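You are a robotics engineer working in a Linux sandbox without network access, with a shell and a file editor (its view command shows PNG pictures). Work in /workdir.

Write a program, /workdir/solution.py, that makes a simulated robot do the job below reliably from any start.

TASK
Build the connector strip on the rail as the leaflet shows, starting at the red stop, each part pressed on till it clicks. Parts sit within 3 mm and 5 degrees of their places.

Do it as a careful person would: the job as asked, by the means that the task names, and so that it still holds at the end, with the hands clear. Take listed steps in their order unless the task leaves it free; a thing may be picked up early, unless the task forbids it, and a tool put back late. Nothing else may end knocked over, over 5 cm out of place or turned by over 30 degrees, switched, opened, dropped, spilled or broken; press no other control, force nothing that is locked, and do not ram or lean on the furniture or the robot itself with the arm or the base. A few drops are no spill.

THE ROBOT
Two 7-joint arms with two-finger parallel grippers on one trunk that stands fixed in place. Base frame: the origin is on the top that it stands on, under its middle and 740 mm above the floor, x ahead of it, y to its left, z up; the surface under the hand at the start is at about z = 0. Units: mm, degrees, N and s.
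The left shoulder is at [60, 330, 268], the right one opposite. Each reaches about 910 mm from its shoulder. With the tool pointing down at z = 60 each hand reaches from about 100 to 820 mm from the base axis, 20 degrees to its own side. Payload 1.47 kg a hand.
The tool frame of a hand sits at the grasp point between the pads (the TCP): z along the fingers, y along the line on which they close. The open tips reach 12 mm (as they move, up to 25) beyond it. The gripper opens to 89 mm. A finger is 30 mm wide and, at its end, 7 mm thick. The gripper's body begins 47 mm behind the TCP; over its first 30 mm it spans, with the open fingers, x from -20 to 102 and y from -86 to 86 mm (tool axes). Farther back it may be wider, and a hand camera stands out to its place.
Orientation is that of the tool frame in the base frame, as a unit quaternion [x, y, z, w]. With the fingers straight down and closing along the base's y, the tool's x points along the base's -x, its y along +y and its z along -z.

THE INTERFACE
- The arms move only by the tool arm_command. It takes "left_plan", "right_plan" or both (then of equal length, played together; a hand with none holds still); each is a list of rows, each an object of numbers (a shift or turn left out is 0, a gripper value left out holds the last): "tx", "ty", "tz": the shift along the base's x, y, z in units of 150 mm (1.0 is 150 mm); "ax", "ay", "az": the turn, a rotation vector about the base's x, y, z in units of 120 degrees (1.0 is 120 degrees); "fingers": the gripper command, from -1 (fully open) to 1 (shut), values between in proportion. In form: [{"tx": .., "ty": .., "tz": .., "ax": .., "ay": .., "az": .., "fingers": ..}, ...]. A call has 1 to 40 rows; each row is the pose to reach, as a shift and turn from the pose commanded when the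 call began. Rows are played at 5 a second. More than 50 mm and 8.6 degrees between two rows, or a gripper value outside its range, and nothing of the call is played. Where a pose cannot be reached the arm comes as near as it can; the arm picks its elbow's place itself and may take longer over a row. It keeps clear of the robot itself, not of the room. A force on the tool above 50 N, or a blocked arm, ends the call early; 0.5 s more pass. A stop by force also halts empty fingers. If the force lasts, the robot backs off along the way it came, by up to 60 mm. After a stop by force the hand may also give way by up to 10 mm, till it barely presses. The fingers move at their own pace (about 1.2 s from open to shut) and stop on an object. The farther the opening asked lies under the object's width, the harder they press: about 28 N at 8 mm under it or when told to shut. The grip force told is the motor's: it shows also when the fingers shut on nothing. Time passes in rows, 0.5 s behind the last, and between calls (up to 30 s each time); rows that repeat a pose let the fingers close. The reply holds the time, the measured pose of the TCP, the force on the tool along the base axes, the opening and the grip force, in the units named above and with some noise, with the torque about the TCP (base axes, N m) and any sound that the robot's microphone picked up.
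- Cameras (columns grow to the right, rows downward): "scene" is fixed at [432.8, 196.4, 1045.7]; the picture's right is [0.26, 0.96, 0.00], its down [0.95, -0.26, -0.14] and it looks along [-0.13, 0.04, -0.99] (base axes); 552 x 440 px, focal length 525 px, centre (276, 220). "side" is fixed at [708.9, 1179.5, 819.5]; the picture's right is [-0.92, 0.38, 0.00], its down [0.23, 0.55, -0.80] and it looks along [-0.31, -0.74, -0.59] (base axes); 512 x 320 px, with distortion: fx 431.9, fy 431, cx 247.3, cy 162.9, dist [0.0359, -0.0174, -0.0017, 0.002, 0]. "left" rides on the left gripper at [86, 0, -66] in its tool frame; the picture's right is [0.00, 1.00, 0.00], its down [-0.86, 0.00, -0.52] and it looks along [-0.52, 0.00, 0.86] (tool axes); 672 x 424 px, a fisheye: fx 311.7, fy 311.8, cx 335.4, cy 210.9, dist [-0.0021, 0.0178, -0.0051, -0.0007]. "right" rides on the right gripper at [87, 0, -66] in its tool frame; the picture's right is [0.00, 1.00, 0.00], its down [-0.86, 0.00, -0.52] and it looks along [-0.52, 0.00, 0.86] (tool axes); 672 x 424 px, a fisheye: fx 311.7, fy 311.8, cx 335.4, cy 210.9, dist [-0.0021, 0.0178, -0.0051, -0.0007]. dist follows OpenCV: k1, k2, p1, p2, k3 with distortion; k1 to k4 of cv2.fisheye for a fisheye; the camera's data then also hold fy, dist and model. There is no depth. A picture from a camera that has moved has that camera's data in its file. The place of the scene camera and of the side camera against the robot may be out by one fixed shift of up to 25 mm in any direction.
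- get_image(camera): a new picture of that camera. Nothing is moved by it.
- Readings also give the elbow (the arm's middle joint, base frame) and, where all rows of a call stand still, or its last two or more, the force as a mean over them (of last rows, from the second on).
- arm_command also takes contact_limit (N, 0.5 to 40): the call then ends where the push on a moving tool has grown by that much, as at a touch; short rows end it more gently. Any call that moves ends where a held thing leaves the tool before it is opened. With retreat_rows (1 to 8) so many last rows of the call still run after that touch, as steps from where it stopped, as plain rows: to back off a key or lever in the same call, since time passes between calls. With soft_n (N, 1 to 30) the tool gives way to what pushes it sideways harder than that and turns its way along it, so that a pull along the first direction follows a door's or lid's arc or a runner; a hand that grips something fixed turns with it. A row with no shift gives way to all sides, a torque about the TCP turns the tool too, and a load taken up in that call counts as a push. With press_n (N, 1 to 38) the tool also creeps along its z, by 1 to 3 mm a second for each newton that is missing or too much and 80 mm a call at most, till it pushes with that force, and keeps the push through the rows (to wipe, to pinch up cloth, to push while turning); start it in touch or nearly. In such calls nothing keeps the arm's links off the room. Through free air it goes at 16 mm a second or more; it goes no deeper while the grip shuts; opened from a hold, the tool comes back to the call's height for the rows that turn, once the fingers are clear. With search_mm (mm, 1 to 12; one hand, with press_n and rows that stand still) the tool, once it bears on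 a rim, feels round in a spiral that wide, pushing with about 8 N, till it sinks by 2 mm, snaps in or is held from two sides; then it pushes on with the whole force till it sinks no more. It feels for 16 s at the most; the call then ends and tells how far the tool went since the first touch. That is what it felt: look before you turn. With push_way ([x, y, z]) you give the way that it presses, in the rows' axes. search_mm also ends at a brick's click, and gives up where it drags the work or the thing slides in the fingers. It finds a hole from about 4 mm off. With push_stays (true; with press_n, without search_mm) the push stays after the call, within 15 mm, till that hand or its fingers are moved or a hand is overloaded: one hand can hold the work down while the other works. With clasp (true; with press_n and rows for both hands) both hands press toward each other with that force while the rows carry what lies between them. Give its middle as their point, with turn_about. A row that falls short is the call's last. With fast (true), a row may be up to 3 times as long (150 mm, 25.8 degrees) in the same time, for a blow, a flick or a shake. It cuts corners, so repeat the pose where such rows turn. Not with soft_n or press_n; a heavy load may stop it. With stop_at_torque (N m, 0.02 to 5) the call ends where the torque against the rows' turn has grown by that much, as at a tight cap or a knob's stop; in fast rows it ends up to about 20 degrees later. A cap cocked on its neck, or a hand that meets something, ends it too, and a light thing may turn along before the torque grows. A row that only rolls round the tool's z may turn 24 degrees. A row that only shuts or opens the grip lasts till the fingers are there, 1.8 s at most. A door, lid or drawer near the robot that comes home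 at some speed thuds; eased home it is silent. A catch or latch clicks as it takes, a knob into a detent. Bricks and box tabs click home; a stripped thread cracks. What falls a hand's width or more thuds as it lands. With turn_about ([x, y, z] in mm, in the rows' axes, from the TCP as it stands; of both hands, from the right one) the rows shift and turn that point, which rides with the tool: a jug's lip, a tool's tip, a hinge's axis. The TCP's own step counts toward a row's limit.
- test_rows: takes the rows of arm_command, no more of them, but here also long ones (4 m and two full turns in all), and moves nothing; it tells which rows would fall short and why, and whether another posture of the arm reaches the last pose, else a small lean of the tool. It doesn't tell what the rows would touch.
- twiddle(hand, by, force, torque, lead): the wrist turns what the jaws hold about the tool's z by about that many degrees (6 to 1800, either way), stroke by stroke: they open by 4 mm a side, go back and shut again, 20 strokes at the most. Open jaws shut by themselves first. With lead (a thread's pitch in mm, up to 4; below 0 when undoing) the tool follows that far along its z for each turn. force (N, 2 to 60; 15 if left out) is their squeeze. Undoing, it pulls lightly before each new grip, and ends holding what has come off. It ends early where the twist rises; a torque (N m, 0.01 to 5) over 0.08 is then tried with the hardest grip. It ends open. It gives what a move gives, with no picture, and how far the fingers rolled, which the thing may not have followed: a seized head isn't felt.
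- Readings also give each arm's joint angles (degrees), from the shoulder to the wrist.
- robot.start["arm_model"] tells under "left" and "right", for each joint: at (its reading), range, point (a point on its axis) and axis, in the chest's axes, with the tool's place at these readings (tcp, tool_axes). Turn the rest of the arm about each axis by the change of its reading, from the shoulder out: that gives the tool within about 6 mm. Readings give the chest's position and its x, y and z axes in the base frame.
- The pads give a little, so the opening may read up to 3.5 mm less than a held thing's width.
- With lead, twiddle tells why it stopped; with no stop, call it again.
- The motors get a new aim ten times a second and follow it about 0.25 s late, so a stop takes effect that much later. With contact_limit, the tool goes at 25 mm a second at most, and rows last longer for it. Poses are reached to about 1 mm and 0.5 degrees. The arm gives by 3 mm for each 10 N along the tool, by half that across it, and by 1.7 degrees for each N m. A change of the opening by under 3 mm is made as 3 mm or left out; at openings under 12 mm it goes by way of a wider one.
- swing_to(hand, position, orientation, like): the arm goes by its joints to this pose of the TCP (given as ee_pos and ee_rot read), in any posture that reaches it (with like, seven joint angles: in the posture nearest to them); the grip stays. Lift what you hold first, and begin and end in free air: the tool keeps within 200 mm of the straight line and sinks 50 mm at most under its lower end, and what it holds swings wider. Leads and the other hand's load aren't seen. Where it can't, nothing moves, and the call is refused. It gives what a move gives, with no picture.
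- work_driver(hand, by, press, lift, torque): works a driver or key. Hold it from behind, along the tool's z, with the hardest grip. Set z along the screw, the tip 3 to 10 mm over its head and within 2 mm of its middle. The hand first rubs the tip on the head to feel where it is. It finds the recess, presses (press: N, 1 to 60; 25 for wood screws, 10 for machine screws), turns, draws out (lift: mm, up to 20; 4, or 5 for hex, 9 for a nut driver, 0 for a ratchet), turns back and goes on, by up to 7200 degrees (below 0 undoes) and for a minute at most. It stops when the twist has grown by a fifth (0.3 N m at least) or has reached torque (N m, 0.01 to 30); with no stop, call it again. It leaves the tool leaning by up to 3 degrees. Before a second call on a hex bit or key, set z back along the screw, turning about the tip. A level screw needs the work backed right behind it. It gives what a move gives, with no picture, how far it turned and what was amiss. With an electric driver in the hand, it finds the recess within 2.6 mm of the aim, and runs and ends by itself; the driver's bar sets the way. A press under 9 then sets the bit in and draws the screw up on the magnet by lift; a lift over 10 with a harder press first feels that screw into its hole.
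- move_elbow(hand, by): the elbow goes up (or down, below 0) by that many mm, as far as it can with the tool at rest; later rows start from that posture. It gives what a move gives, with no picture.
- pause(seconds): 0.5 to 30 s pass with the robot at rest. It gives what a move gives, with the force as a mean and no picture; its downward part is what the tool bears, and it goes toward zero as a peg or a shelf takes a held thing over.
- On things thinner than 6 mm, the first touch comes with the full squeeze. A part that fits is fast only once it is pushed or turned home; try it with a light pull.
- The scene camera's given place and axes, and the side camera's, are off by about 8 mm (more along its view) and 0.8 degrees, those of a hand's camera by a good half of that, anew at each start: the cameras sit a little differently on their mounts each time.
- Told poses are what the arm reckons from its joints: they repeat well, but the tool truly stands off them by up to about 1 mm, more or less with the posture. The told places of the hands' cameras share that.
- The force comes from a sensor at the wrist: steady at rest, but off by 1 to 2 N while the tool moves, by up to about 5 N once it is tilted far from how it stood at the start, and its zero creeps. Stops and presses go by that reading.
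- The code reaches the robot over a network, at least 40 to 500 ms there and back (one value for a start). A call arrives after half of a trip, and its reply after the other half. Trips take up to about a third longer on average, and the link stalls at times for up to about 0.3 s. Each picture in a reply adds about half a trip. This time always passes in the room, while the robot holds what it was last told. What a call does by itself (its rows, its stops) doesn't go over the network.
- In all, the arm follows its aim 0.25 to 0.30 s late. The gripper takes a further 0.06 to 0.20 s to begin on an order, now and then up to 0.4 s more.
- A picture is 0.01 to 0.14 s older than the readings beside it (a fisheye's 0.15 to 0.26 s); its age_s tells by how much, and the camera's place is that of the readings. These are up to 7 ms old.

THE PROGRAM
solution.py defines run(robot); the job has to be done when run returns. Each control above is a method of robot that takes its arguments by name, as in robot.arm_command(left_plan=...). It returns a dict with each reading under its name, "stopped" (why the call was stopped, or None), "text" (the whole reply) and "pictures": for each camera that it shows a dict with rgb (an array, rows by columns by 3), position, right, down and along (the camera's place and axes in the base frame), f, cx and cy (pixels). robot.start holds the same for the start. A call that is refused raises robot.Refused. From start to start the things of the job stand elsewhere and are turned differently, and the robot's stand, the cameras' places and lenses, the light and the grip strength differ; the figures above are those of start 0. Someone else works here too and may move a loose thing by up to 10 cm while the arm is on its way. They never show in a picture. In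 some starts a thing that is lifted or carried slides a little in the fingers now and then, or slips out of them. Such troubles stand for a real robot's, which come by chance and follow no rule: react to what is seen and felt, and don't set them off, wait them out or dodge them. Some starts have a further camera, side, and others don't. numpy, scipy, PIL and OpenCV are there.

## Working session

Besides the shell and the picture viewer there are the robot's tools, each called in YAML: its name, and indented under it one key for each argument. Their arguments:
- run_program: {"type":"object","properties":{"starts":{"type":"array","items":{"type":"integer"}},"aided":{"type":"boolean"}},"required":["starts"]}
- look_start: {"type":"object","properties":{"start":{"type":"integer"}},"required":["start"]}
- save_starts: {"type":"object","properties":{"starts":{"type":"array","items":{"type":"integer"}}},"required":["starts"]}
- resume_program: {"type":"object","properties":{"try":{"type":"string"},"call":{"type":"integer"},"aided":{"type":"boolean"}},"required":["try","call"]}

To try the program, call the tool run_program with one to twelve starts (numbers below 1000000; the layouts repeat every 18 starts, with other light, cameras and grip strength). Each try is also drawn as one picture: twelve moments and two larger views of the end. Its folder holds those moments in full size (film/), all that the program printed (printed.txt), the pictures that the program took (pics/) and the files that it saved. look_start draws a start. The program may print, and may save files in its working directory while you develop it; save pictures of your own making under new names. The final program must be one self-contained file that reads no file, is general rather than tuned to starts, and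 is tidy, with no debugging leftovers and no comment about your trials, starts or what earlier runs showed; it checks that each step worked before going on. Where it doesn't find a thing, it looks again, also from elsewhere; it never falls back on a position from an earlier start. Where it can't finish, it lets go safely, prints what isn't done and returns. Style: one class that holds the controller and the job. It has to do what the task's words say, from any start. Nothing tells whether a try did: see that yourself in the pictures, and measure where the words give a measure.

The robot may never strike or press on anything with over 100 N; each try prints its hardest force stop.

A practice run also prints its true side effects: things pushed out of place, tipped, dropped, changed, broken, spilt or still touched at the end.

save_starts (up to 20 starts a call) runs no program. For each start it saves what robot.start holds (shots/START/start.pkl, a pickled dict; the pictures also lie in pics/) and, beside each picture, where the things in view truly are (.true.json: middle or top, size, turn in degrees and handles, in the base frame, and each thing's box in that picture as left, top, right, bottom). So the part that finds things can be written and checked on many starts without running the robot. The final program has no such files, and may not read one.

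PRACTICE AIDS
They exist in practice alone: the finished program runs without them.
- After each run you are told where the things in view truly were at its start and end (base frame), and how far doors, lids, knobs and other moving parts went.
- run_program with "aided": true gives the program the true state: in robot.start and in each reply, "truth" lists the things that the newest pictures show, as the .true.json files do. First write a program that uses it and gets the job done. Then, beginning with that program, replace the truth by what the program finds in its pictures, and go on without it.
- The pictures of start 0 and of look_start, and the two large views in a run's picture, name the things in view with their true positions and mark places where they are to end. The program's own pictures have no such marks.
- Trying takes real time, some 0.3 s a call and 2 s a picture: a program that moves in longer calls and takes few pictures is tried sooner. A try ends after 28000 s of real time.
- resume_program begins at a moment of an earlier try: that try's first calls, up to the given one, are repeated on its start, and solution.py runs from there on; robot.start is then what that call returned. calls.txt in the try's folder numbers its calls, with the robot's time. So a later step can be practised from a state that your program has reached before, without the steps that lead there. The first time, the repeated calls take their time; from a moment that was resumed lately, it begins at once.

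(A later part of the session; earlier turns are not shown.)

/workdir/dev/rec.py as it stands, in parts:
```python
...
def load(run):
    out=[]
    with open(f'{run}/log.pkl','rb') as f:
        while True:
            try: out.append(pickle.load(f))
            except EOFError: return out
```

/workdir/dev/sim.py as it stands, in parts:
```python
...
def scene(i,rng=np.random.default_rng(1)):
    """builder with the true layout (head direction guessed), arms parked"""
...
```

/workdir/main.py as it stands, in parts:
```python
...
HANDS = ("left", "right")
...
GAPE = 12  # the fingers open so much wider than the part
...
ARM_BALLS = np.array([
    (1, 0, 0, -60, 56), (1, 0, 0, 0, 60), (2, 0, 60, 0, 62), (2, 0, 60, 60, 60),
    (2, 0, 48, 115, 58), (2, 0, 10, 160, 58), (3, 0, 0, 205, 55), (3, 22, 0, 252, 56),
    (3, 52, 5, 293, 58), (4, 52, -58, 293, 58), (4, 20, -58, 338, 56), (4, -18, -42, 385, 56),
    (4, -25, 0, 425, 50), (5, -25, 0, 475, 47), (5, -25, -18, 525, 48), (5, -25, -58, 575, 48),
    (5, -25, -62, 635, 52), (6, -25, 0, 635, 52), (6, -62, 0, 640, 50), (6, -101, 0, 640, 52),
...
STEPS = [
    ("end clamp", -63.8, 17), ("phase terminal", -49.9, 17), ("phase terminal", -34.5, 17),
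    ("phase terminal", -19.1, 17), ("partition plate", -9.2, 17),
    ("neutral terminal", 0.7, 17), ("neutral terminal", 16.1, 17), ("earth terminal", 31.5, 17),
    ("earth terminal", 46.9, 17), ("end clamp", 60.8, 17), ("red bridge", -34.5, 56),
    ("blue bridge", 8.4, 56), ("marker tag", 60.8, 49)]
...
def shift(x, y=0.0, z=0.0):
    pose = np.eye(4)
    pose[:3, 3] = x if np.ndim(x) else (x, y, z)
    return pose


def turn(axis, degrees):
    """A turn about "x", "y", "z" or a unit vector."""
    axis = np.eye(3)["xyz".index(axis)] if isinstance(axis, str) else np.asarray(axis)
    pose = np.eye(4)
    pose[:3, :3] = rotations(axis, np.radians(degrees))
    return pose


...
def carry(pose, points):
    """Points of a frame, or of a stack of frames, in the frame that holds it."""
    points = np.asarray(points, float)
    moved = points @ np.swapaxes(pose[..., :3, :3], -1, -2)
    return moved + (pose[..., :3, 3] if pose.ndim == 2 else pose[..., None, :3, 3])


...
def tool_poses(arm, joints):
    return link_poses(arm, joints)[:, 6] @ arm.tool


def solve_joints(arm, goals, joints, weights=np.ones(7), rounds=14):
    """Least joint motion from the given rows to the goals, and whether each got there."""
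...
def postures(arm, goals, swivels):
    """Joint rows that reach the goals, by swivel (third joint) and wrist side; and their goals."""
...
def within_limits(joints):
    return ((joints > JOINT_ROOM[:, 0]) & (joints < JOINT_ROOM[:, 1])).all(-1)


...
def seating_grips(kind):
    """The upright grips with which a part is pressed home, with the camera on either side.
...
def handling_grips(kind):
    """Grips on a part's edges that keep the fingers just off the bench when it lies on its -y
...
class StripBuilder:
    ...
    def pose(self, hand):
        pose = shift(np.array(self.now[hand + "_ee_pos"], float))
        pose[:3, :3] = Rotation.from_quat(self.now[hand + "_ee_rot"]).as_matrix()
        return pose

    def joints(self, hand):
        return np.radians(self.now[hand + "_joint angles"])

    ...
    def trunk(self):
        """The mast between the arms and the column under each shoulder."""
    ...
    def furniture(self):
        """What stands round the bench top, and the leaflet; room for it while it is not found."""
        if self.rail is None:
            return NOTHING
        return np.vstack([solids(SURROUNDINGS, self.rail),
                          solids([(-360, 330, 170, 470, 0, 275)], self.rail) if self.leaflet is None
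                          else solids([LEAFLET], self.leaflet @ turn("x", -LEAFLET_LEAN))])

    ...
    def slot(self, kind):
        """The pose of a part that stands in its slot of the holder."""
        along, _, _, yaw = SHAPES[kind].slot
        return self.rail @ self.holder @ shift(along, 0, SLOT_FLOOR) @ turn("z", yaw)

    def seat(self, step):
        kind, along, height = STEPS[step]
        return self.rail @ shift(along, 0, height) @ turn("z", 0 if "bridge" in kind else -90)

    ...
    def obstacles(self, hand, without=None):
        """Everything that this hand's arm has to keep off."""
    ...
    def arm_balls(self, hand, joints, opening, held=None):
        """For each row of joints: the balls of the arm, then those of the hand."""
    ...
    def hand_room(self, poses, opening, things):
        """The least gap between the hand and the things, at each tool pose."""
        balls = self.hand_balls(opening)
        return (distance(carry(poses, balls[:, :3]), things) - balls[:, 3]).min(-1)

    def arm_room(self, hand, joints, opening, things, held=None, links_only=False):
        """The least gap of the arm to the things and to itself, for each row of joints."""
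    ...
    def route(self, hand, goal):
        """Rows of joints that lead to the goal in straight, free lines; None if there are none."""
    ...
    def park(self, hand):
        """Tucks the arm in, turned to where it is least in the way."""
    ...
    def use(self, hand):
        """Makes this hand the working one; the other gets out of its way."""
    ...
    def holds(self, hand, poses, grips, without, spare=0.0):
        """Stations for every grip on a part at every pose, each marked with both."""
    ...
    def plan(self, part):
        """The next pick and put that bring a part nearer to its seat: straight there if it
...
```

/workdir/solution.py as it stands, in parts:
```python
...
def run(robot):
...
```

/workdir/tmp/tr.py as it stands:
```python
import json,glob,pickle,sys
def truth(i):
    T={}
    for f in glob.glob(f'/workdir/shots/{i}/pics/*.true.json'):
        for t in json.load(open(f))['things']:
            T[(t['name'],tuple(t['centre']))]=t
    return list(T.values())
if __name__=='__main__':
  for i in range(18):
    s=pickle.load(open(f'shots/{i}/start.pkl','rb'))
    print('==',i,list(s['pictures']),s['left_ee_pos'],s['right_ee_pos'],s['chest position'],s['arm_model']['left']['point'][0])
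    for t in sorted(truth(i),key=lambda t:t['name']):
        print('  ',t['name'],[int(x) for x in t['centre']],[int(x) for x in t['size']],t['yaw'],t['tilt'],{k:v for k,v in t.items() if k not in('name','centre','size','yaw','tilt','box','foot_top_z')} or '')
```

```bash
cd /workdir && cat > tmp/t8.py <<'E'
import sys,time; sys.path[:0]=['dev']
from sim import *
twin=turn('z',180)
tilt=lambda s:np.degrees(np.arccos(np.clip(-s.pose[2,2],-1,1)))
for i in (1,5,0,10):
    b=scene(i); b.loose=[]; print('layout',i,b.rail[:3,3],(b.rail@b.holder)[:3,3],(np.linalg.inv(b.rail)@b.leaflet)[:3,3])
    for st in (4,10,11,12):
        b.done=st; kind=STEPS[st][0]
        for h in HANDS:
            b.use(h); b.park(HANDS[h=='left'])
            up=seating_grips(kind); hd=handling_grips(kind)
            f=lambda S:' '.join('%.0f:%.1f'%(tilt(s),s.cost) for s in sorted(S,key=lambda s:(round(tilt(s)),s.cost))[:14:2])
            print('  ',kind[:6],h[0],'| seat',f(b.holds(h,[b.seat(st),b.seat(st)@twin][:1],up,None)),'| slot up',f(b.holds(h,[b.slot(kind),b.slot(kind)@twin],up,None)))
            if st!=4:
                print('        slot lean',f(b.holds(h,[b.slot(kind),b.slot(kind)@twin],hd,None,5)),'| seat lean',f(b.holds(h,[b.seat(st),b.seat(st)@twin],hd,None,8)))
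E
python tmp/t8.py
```

```text
layout 1 [ 194.7 -100.7    0. ] [ 293.  -300.8    0. ] [-63.35 241.36   0.  ]
   partit l | seat 0:1.2 | slot up 0:1.0 0:2.2
   partit r | seat 0:2.2 | slot up 0:2.6 0:3.2
   red br l | seat 0:1.2 | slot up 0:1.0 0:2.2
        slot lean 20:1.3 20:2.6 20:3.1 20:4.2 25:1.4 25:2.8 30:1.5 | seat lean 
   red br r | seat 0:1.7 | slot up 0:3.5 0:4.3
        slot lean 20:1.8 20:3.3 25:1.8 25:3.7 30:1.9 30:5.1 | seat lean 
   blue b l | seat 0:1.2 | slot up 0:1.0 0:2.7
        slot lean  | seat lean 
   blue b r | seat 0:2.3 | slot up 0:3.6 0:4.3
        slot lean 20:1.8 20:3.2 20:5.4 20:6.9 25:1.8 25:3.7 30:1.9 | seat lean 
   marker l | seat 0:1.1 | slot up 
        slot lean 20:1.1 20:2.4 25:1.2 25:2.3 30:1.2 30:2.3 45:2.1 | seat lean 20:1.5 20:2.6 20:3.6 25:1.9 25:3.0 30:2.4 30:3.5
   marker r | seat 0:2.9 | slot up 0:3.5 0:4.1
        slot lean 20:2.6 20:3.3 20:3.6 20:4.3 25:2.4 25:2.9 25:3.4 | seat lean 20:1.7 20:2.8 20:3.8 20:5.0 25:1.6 25:2.9 25:4.6
layout 5 [194.7 199.3   0. ] [293.   -0.8   0. ] [ 75.67 254.67   0.  ]
   partit l | seat 0:4.1 | slot up 0:1.2 0:1.7
   partit r | seat  | slot up 0:2.4 0:3.6
   red br l | seat  | slot up 0:1.0 0:1.5
        slot lean 20:1.5 20:2.5 20:2.8 20:3.9 25:1.6 25:2.6 25:3.0 | seat lean 
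   red br r | seat  | slot up 0:1.1 0:2.1
        slot lean 20:1.2 20:1.7 20:2.6 20:3.1 25:1.5 25:1.9 25:2.9 | seat lean 
   blue b l | seat  | slot up 0:1.1 0:1.4
        slot lean 20:1.4 20:2.2 20:2.8 20:3.6 25:1.5 25:2.4 25:2.9 | seat lean 
   blue b r | seat  | slot up 0:1.2 0:2.0
        slot lean 20:1.5 20:2.0 20:2.8 20:3.4 25:1.5 25:2.3 25:3.0 | seat lean 
   marker l | seat 0:2.4 | slot up 0:1.3 0:1.3
        slot lean 20:1.4 20:1.7 20:2.4 20:2.8 25:1.7 25:2.0 25:2.8 | seat lean 20:1.7 20:2.7 20:3.1 20:4.1 25:1.7 25:2.8 25:4.1
   marker r | seat 0:2.6 | slot up 0:1.2 0:2.0
        slot lean 20:1.4 20:2.8 20:3.2 20:4.0 25:1.4 25:2.8 25:3.1 | seat lean 20:1.5 20:2.8 25:1.9 25:3.0 30:2.6 30:3.7 45:3.0
layout 0 [278.31 215.33   0.  ] [206.33   4.33   0.  ] [-99.69 226.47   0.  ]
   partit l | seat 0:2.4 | slot up 0:1.3 0:1.8
   partit r | seat 0:1.2 | slot up 0:1.3 0:2.9
   red br l | seat 0:2.4 | slot up 0:1.2 0:1.8
        slot lean 20:1.5 20:3.1 20:4.0 20:5.3 25:1.6 25:3.1 25:4.1 | seat lean 
   red br r | seat 0:1.2 | slot up 0:1.4 0:2.8
        slot lean 20:1.5 20:2.2 20:2.8 20:3.5 25:1.5 25:2.3 25:2.9 | seat lean 
   blue b l | seat 0:2.6 | slot up 0:1.1 0:1.7
        slot lean 20:1.5 20:3.0 20:4.2 20:4.9 25:1.6 25:3.0 25:4.9 | seat lean 
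   blue b r | seat 0:1.2 | slot up 0:2.2 0:3.0
        slot lean 20:2.2 20:2.9 20:3.6 20:4.3 25:2.3 25:2.8 25:3.8 | seat lean 
   marker l | seat 0:3.0 | slot up 0:1.0 0:1.6
        slot lean 20:1.7 20:2.7 20:3.2 20:4.0 25:1.9 25:2.9 30:2.0 | seat lean 20:2.6 20:3.1 20:3.5 20:4.0 25:2.4 25:2.9 25:3.4
   marker r | seat 0:1.3 | slot up 0:3.4 0:5.2
        slot lean 20:1.6 20:3.1 20:5.4 20:6.0 25:1.6 25:3.5 30:1.6 | seat lean 20:1.2 20:1.7 20:2.3 20:2.7 25:1.4 25:1.8 25:2.5
layout 10 [208.31 144.33   0.  ] [136.33 -66.67   0.  ] [-30.25 265.39   0.  ]
   partit l | seat 0:3.3 | slot up 0:1.3 0:1.7
   partit r | seat 0:1.3 | slot up 0:1.5 0:2.2
   red br l | seat 0:2.7 | slot up 0:1.1 0:1.6
        slot lean 20:1.5 20:2.9 25:1.5 25:3.0 30:1.6 30:3.1 | seat lean 
   red br r | seat 0:1.3 | slot up 0:2.1 0:2.1
        slot lean 20:2.9 20:4.3 25:2.9 25:4.3 30:3.0 30:4.5 | seat lean 
   blue b l | seat 0:2.6 | slot up 0:1.0 0:1.5
        slot lean 20:1.4 20:2.8 25:1.5 25:2.9 30:1.6 30:3.1 | seat lean 
   blue b r | seat 0:1.3 | slot up 0:5.2
        slot lean 20:3.2 20:4.6 25:3.3 25:4.7 30:3.6 30:5.0 | seat lean 
   marker l | seat 0:2.3 | slot up 0:0.9 0:1.4
        slot lean 20:1.7 20:2.7 20:3.1 20:4.2 25:2.1 25:3.1 30:2.2 | seat lean 20:1.5 20:3.0 20:4.0 25:1.5 25:2.9 25:4.0 30:2.6
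   marker r | seat 0:1.3 | slot up 
        slot lean 20:2.6 20:3.5 20:5.7 20:6.7 25:2.3 25:3.2 30:2.1 | seat lean 20:1.5 20:2.0 20:2.9 25:1.5 25:2.5 25:2.9 30:1.5
```

```bash
cd /workdir && cat > tmp/t9.py <<'E'
import sys,time; sys.path[:0]=['dev']
from sim import *
b=scene(int(sys.argv[1])); b.loose=[]
for st in map(int,sys.argv[2:]):
    b.done=st; kind=STEPS[st][0]
    for h in HANDS:
        b.use(h); b.park(HANDS[h=='left']); th=b.obstacles(h)
        print(kind,h,'other',np.degrees(b.joints(HANDS[h=='left'])).round())
        for g in seating_grips(kind):
            G=b.seat(st)@g.tool; op=g.width+GAPE
            print('  goal',G[:3,3],'x',G[:3,0],'hand room',b.hand_room(np.array([shift(0,0,z)@G for z in(0,8,20,37,75)]),op,th))
            Q,_=postures(b.arms[h],G[None],(0,-20,20,-35,35,-50,50,-70,70,-90,90))
            for q in Q:
                q2,ok=solve_joints(b.arms[h],shift(0,0,75)@G,q)
                print('     ',np.degrees(q).round(),ok,within_limits(q2),b.arm_room(h,np.array([q,q2[0]]),op,th,links_only=True),np.degrees(np.abs(q-q2).max()).round())
E
python tmp/t9.py 5 0 10; python - <<'E'
import pickle
s=pickle.load(open('/workdir/shots/5/start.pkl','rb')); print(s['arm_model']['left']['range'])
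E
```

```text
end clamp left other [  15.  -30.    0.  112.    0.   98. -130.]
  goal [194.7  252.5   70.72] x [ 0. -1.  0.] hand room [10.73 18.64 30.6  42.57 51.76]
      [ -37.  -27.   50.  164. -146.  -39.   72.] [ True] [ True] [ -6.9  -18.28] 19.0
      [ 130.  -77.  -70.  173.  111.  -80. -147.] [ True] [False] [ 6.85 31.74] 18.0
      [ -70.  -77.   70.  173. -111.  -80.   27.] [ True] [False] [-13.05 -25.81] 18.0
  goal [194.7  252.5   70.72] x [-0.  1.  0.] hand room [10.73 18.64 30.6  42.57 51.76]
      [ 97. -27. -50. 164. 146. -39. -13.] [ True] [ True] [40.55 35.5 ] 19.0
      [ -37.  -27.   50.  164. -146.  -39. -108.] [ True] [ True] [ -6.85 -18.29] 19.0
      [130. -77. -70. 173. 111. -80.  33.] [ True] [False] [ 6.9  31.76] 18.0
      [ -70.  -77.   70.  173. -111.  -80. -153.] [ True] [False] [-13.01 -25.83] 18.0
end clamp right other [ 30. -30.   0. 112.   0.  98. 138.]
  goal [194.7  252.5   70.72] x [ 0. -1.  0.] hand room [10.73 18.64 24.51 25.89 20.5 ]
      [ 94.  36. -20.  95.  15.  51. 158.] [ True] [False] [ 26.53 -13.3 ] 9.0
      [105.  40. -35.  94.  27.  54. 150.] [ True] [ True] [26.52 -5.42] 9.0
      [116.  47. -50.  93.  41.  59. 143.] [ True] [ True] [20.15  4.08] 8.0
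      [125.  62. -70.  91.  61.  72. 134.] [ True] [ True] [-14.96  -3.76] 7.0
      [129.  82. -90.  90.  82.  90. 129.] [ True] [ True] [-67.93 -52.54] 6.0
      [  25.   82.   90.   90.  -82.   90. -155.] [ True] [ True] [ 26.56 -17.24] 6.0
  goal [194.7  252.5   70.72] x [-0.  1.  0.] hand room [10.73 18.64 24.51 25.89 20.5 ]
      [ 77.  35.   0.  95.  -0.  50. -13.] [ True] [ True] [ 26.62 -21.4 ] 10.0
      [ 94.  36. -20.  95.  15.  51. -22.] [ True] [ True] [ 26.61 -13.35] 9.0
      [ 60.  36.  20.  95. -15.  51.  -4.] [ True] [ True] [ 19.73 -27.  ] 9.0
      [105.  40. -35.  94.  27.  54. -30.] [ True] [ True] [26.6  -5.47] 9.0
      [ 49.  40.  35.  94. -27.  54.   4.] [ True] [ True] [ 16.81 -33.79] 9.0
      [116.  47. -50.  93.  41.  59. -37.] [ True] [ True] [20.21  4.02] 8.0
      [ 38.  47.  50.  93. -41.  59.  11.] [ True] [ True] [ 18.93 -40.  ] 8.0
      [125.  62. -70.  91.  61.  72. -46.] [ True] [ True] [-14.9   -3.71] 7.0
      [ 28.  62.  70.  91. -61.  72.  20.] [ True] [ True] [ 26.64 -32.96] 7.0
      [129.  82. -90.  90.  82.  90. -51.] [ True] [ True] [-67.95 -52.48] 6.0
      [ 25.  82.  90.  90. -82.  90.  25.] [ True] [ True] [ 26.64 -17.24] 6.0
red bridge left other [  15.  -30.    0.  112.    0.   98. -130.]
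  goal [194.7  233.8   95.77] x [ 0. -1.  0.] hand room [ 2.78  8.34 15.24 30.92 68.29]
      [ -33.  -32.   50.  161. -145.  -46.   77.] [ True] [ True] [ 2.43 -8.63] 17.0
  goal [194.7  233.8   95.77] x [-0.  1.  0.] hand room [ 2.78  8.34 15.24 30.92 68.29]
      [104. -32. -50. 161. 146. -46.  -6.] [ True] [ True] [50.97 48.5 ] 17.0
      [ -33.  -32.   50.  161. -145.  -46. -103.] [ True] [ True] [ 2.42 -8.64] 17.0
red bridge right other [ 30. -30.   0. 112.   0.  98. 138.]
  goal [194.7  233.8   95.77] x [ 0. -1.  0.] hand room [ 2.78  8.34 15.24 30.92 31.09]
      [ 94.  31. -20. 100.  13.  52. 158.] [ True] [False] [ 31.89 -25.35] 10.0
      [106.  34. -35.  99.  24.  54. 152.] [ True] [ True] [ 37.72 -16.45] 9.0
      [117.  41. -50.  98.  36.  59. 144.] [ True] [ True] [37.81 -7.25] 9.0
      [128.  56. -70.  96.  56.  70. 134.] [ True] [ True] [-6.08  6.28] 7.0
      [132.  77. -90.  94.  78.  89. 128.] [ True] [ True] [-64.34 -56.94] 6.0
      [  21.   77.   90.   94.  -78.   89. -154.] [ True] [ True] [ 22.24 -47.17] 6.0
  goal [194.7  233.8   95.77] x [-0.  1.  0.] hand room [ 2.78  8.34 15.24 30.92 31.09]
      [ 77.  29.   0. 100.  -0.  51. -13.] [ True] [ True] [ 20.69 -35.2 ] 10.0
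      [ 94.  31. -20. 100.  13.  52. -22.] [ True] [ True] [ 31.86 -25.41] 10.0
      [ 59.  31.  20. 100. -13.  52.  -5.] [ True] [ True] [  9.87 -43.89] 10.0
      [106.  34. -35.  99.  24.  54. -28.] [ True] [ True] [ 37.69 -16.51] 9.0
      [ 47.  34.  35.  99. -24.  54.   2.] [ True] [ True] [  4.04 -49.68] 9.0
      [117.  41. -50.  98.  36.  59. -36.] [ True] [ True] [37.88 -7.3 ] 9.0
      [ 36.  41.  50.  98. -36.  59.   9.] [ True] [ True] [  1.89 -54.86] 9.0
      [128.  56. -70.  96.  56.  70. -46.] [ True] [ True] [-6.03  6.22] 7.0
      [ 25.  56.  70.  96. -56.  70.  19.] [ True] [ True] [  9.43 -54.44] 7.0
      [132.  77. -90.  94.  78.  89. -52.] [ True] [ True] [-64.28 -56.87] 6.0
      [ 21.  77.  90.  94. -78.  89.  26.] [ True] [ True] [ 22.25 -47.15] 6.0
[[-175.0, 175.0], [-116.0, 118.0], [-175.0, 175.0], [-3.0, 181.0], [-175.0, 175.0], [-95.0, 178.0], [-175.0, 175.0]]
```

```bash
cd /workdir && cat > tmp/t10.py <<'E'
import sys,time; sys.path[:0]=['dev']
from sim import *
for i in (1,5,0,10):
  b=scene(i); b.loose=[]; Ri=np.linalg.inv(b.rail)
  for hand in HANDS:
    print(i,hand,'shoulder in rail',carry(Ri,b.arms[hand].shoulder),'now',np.degrees(b.joints(hand)).round())
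    rows = np.radians([(heading, lean, 0, bend, 0, 180 - bend - lean, 0)
                           for heading in range(-150, 151, 15) for lean, bend in ((-50, 131), (-30, 112),(-10,100),(10,85))])
    room = b.arm_room(hand, rows, 88, np.vstack([b.furniture(), b.trunk()]))
    balls = b.arm_balls(hand, rows, 88)[:, 3:len(ARM_BALLS) + 1, :3]
    other = b.arms[HANDS[hand == "left"]].shoulder
    ap=[np.linalg.norm(balls - spot, axis=2).min(1) for spot in (other, carry(b.rail, (0, 80, 250)),carry(b.rail, (0, 0, 450)))]
    c=6 * np.maximum(0, 70 - room)-sum(ap)
    for k in np.argsort(c)[:4]: print('    ',np.degrees(rows[k])[[0,1,3]],'room %.0f'%room[k],[int(a[k]) for a in ap],carry(Ri,tool_poses(b.arms[hand],rows[k])[0,:3,3]).round(),b.route(hand,rows[k]) is not None)
E
python tmp/t10.py
```

```text
1 left shoulder in rail [-430.7 -134.4  268. ] now [  28.    8.   12.   84.   -2.   88. -140.]
     [-150.   10.   85.] room 65 [700, 530, 478] [-694. -590.  348.] False
     [-135.   10.   85.] room 65 [704, 518, 481] [-803. -507.  348.] True
     [-120.   10.   85.] room 65 [703, 504, 481] [-887. -398.  348.] False
     [-105.   10.   85.] room 65 [690, 489, 476] [-939. -271.  348.] False
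1 right shoulder in rail [ 229.3 -134.4  268. ] now [ 150.  -30.    0.  112.    0.   98. -138.]
     [-150.   10.   85.] room 65 [700, 354, 295] [ 493. -590.  348.] True
     [-135.   10.   85.] room 65 [704, 340, 296] [ 602. -507.  348.] True
     [-120.   10.   85.] room 65 [703, 325, 294] [ 685. -398.  348.] True
     [-150.  -10.  100.] room 65 [673, 336, 236] [ 439. -498.  396.] True
5 left shoulder in rail [-130.8 -134.7  267.9] now [-34. -29.  14. 120.   7.  89. 159.]
     [-150.   10.   85.] room 65 [700, 280, 218] [-394. -591.  348.] True
     [-135.   10.   85.] room 65 [704, 266, 217] [-503. -507.  348.] True
     [-120.   10.   85.] room 65 [703, 250, 212] [-587. -398.  348.] True
     [-105.   10.   85.] room 65 [690, 236, 199] [-639. -271.  348.] True
5 right shoulder in rail [ 529.2 -134.7  267.9] now [  15.  -30.    0.  112.    0.   98. -130.]
     [-120.   10.   85.] room 55 [703, 597, 576] [ 985. -398.  348.] True
     [-105.   10.   85.] room 56 [690, 582, 572] [1038. -271.  348.] True
     [-135.   10.   85.] room 45 [704, 611, 575] [ 902. -507.  348.] True
     [-120.  -10.  100.] room 65 [660, 572, 512] [ 892. -344.  396.] True
0 left shoulder in rail [  73.15 -235.45  268.1 ] now [-47. -23.   9. 116.   4.  87. 142.]
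     [-150.   10.   85.] room 65 [700, 350, 275] [ 209. -744.  348.] True
     [-135.   10.   85.] room 65 [704, 335, 265] [  73. -762.  348.] True
     [-120.   10.   85.] room 65 [703, 319, 252] [ -63. -744.  348.] True
     [150.  10.  85.] room 62 [614, 388, 268] [ 582. -372.  348.] True
0 right shoulder in rail [539.84 231.24 268.1 ] now [  15.  -50.    0.  131.    0.   99. -131.]
     [-135.   10.   85.] room 8 [704, 594, 617] [1066.  231.  348.] False
     [-150.   10.   85.] room -0 [700, 606, 615] [1049.   95.  348.] False
     [150.  10.  85.] room 26 [614, 592, 532] [ 676. -277.  348.] False
     [-135.  -10.  100.] room 17 [666, 564, 555] [959. 231. 396.] False
10 left shoulder in rail [ -26.41 -236.3   268.3 ] now [-50. -39.  25. 124.  15.  93. 151.]
     [-150.   10.   85.] room 66 [700, 359, 268] [ 110. -745.  348.] True
     [-135.   10.   85.] room 66 [704, 346, 267] [ -26. -763.  348.] True
     [-120.   10.   85.] room 66 [703, 331, 264] [-163. -745.  348.] True
     [-105.   10.   85.] room 66 [690, 316, 251] [-290. -692.  348.] True
10 right shoulder in rail [440.28 230.39 268.3 ] now [ 150.  -30.    0.  112.    0.   98. -132.]
     [-150.   10.   85.] room 56 [700, 515, 524] [949.  94. 348.] False
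     [-150.  -10.  100.] room 66 [673, 481, 471] [845. 122. 397.] False
     [150. -30. 112.] room 61 [650, 511, 479] [519. -63. 426.] True
     [150.  10.  85.] room 62 [614, 505, 438] [ 576. -278.  348.] True
```

```bash
cd /workdir && cat > tmp/t11.py <<'E'
import sys,time,cProfile,pstats; sys.path[:0]=['dev']
from sim import *
b=scene(1); b.use('right')
part=[p for p in b.loose if p.kind=='red bridge'][0]; b.done=10
cProfile.run('print(b.plan(part)[0])','tmp/prof')
pstats.Stats('tmp/prof').sort_stats('cumtime').print_stats(12)
for k in ('end clamp','red bridge','marker tag'):
    print(k)
    for g in handling_grips(k):
        if g.cost<1 or 0: print('  ',g.tool[:3,3].round(1),'z',g.tool[:3,2].round(2),'x',g.tool[:3,0].round(2),'%.2f'%g.cost) if g.tool[1,0]>=0 and k=='red bridge' else 0
E
python tmp/t11.py | cut -c1-150
```

```text
lay
Mon Dec 28 12:05:43 2026    tmp/prof

         1010612 function calls in 55.236 seconds

   Ordered by: cumulative time
   List reduced from 195 to 12 due to restriction <12>

   ncalls  tottime  percall  cumtime  percall filename:lineno(function)
        1    0.000    0.000   55.236   55.236 {built-in method builtins.exec}
        1    0.000    0.000   55.236   55.236 <string>:1(<module>)
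        1    0.007    0.007   55.236   55.236 /workdir/main.py:1284(plan)
       10    0.012    0.001   55.172    5.517 /workdir/main.py:1304(ways_from)
       40    0.303    0.008   55.147    1.379 /workdir/main.py:1261(holds)
       67    0.116    0.002   54.441    0.813 /workdir/main.py:857(stations)
      148    3.139    0.021   27.924    0.189 /workdir/main.py:218(solve_joints)
      434   15.982    0.037   20.504    0.047 /workdir/main.py:156(distance)
       37    0.126    0.003   19.588    0.529 /workdir/main.py:240(postures)
      319    0.032    0.000   12.659    0.040 /workdir/main.py:834(hand_room)
      111    0.072    0.001   12.629    0.114 /workdir/main.py:839(arm_room)
     1336    8.645    0.006   12.056    0.009 /workdir/main.py:201(link_poses)


end clamp
red bridge
   [ 0.  19.8 35.3] z [ 0.   -0.34 -0.94] x [ 0.    0.94 -0.34] 0.32
   [ 0.  21.2 35.7] z [ 0.   -0.42 -0.91] x [ 0.    0.91 -0.42] 0.39
   [ 0.  22.4 35.9] z [ 0.   -0.5  -0.87] x [ 0.    0.87 -0.5 ] 0.49
   [ 0.  24.3 18.8] z [ 0.   -0.97 -0.26] x [ 0.    0.26 -0.97] 0.21
   [ 0.  21.2 19.5] z [ 0. -1. -0.] x [ 0.  0. -1.] 0.12
   [ 0.  24.3 20.2] z [ 0.   -0.97  0.26] x [0.   0.26 0.97] 0.22
   [ 0.  25.5 18.1] z [ 0.   -0.87  0.5 ] x [0.   0.5  0.87] 0.33
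   [ 0.  24.9 13.4] z [ 0.   -0.71  0.71] x [0.   0.71 0.71] 0.36
marker tag
```

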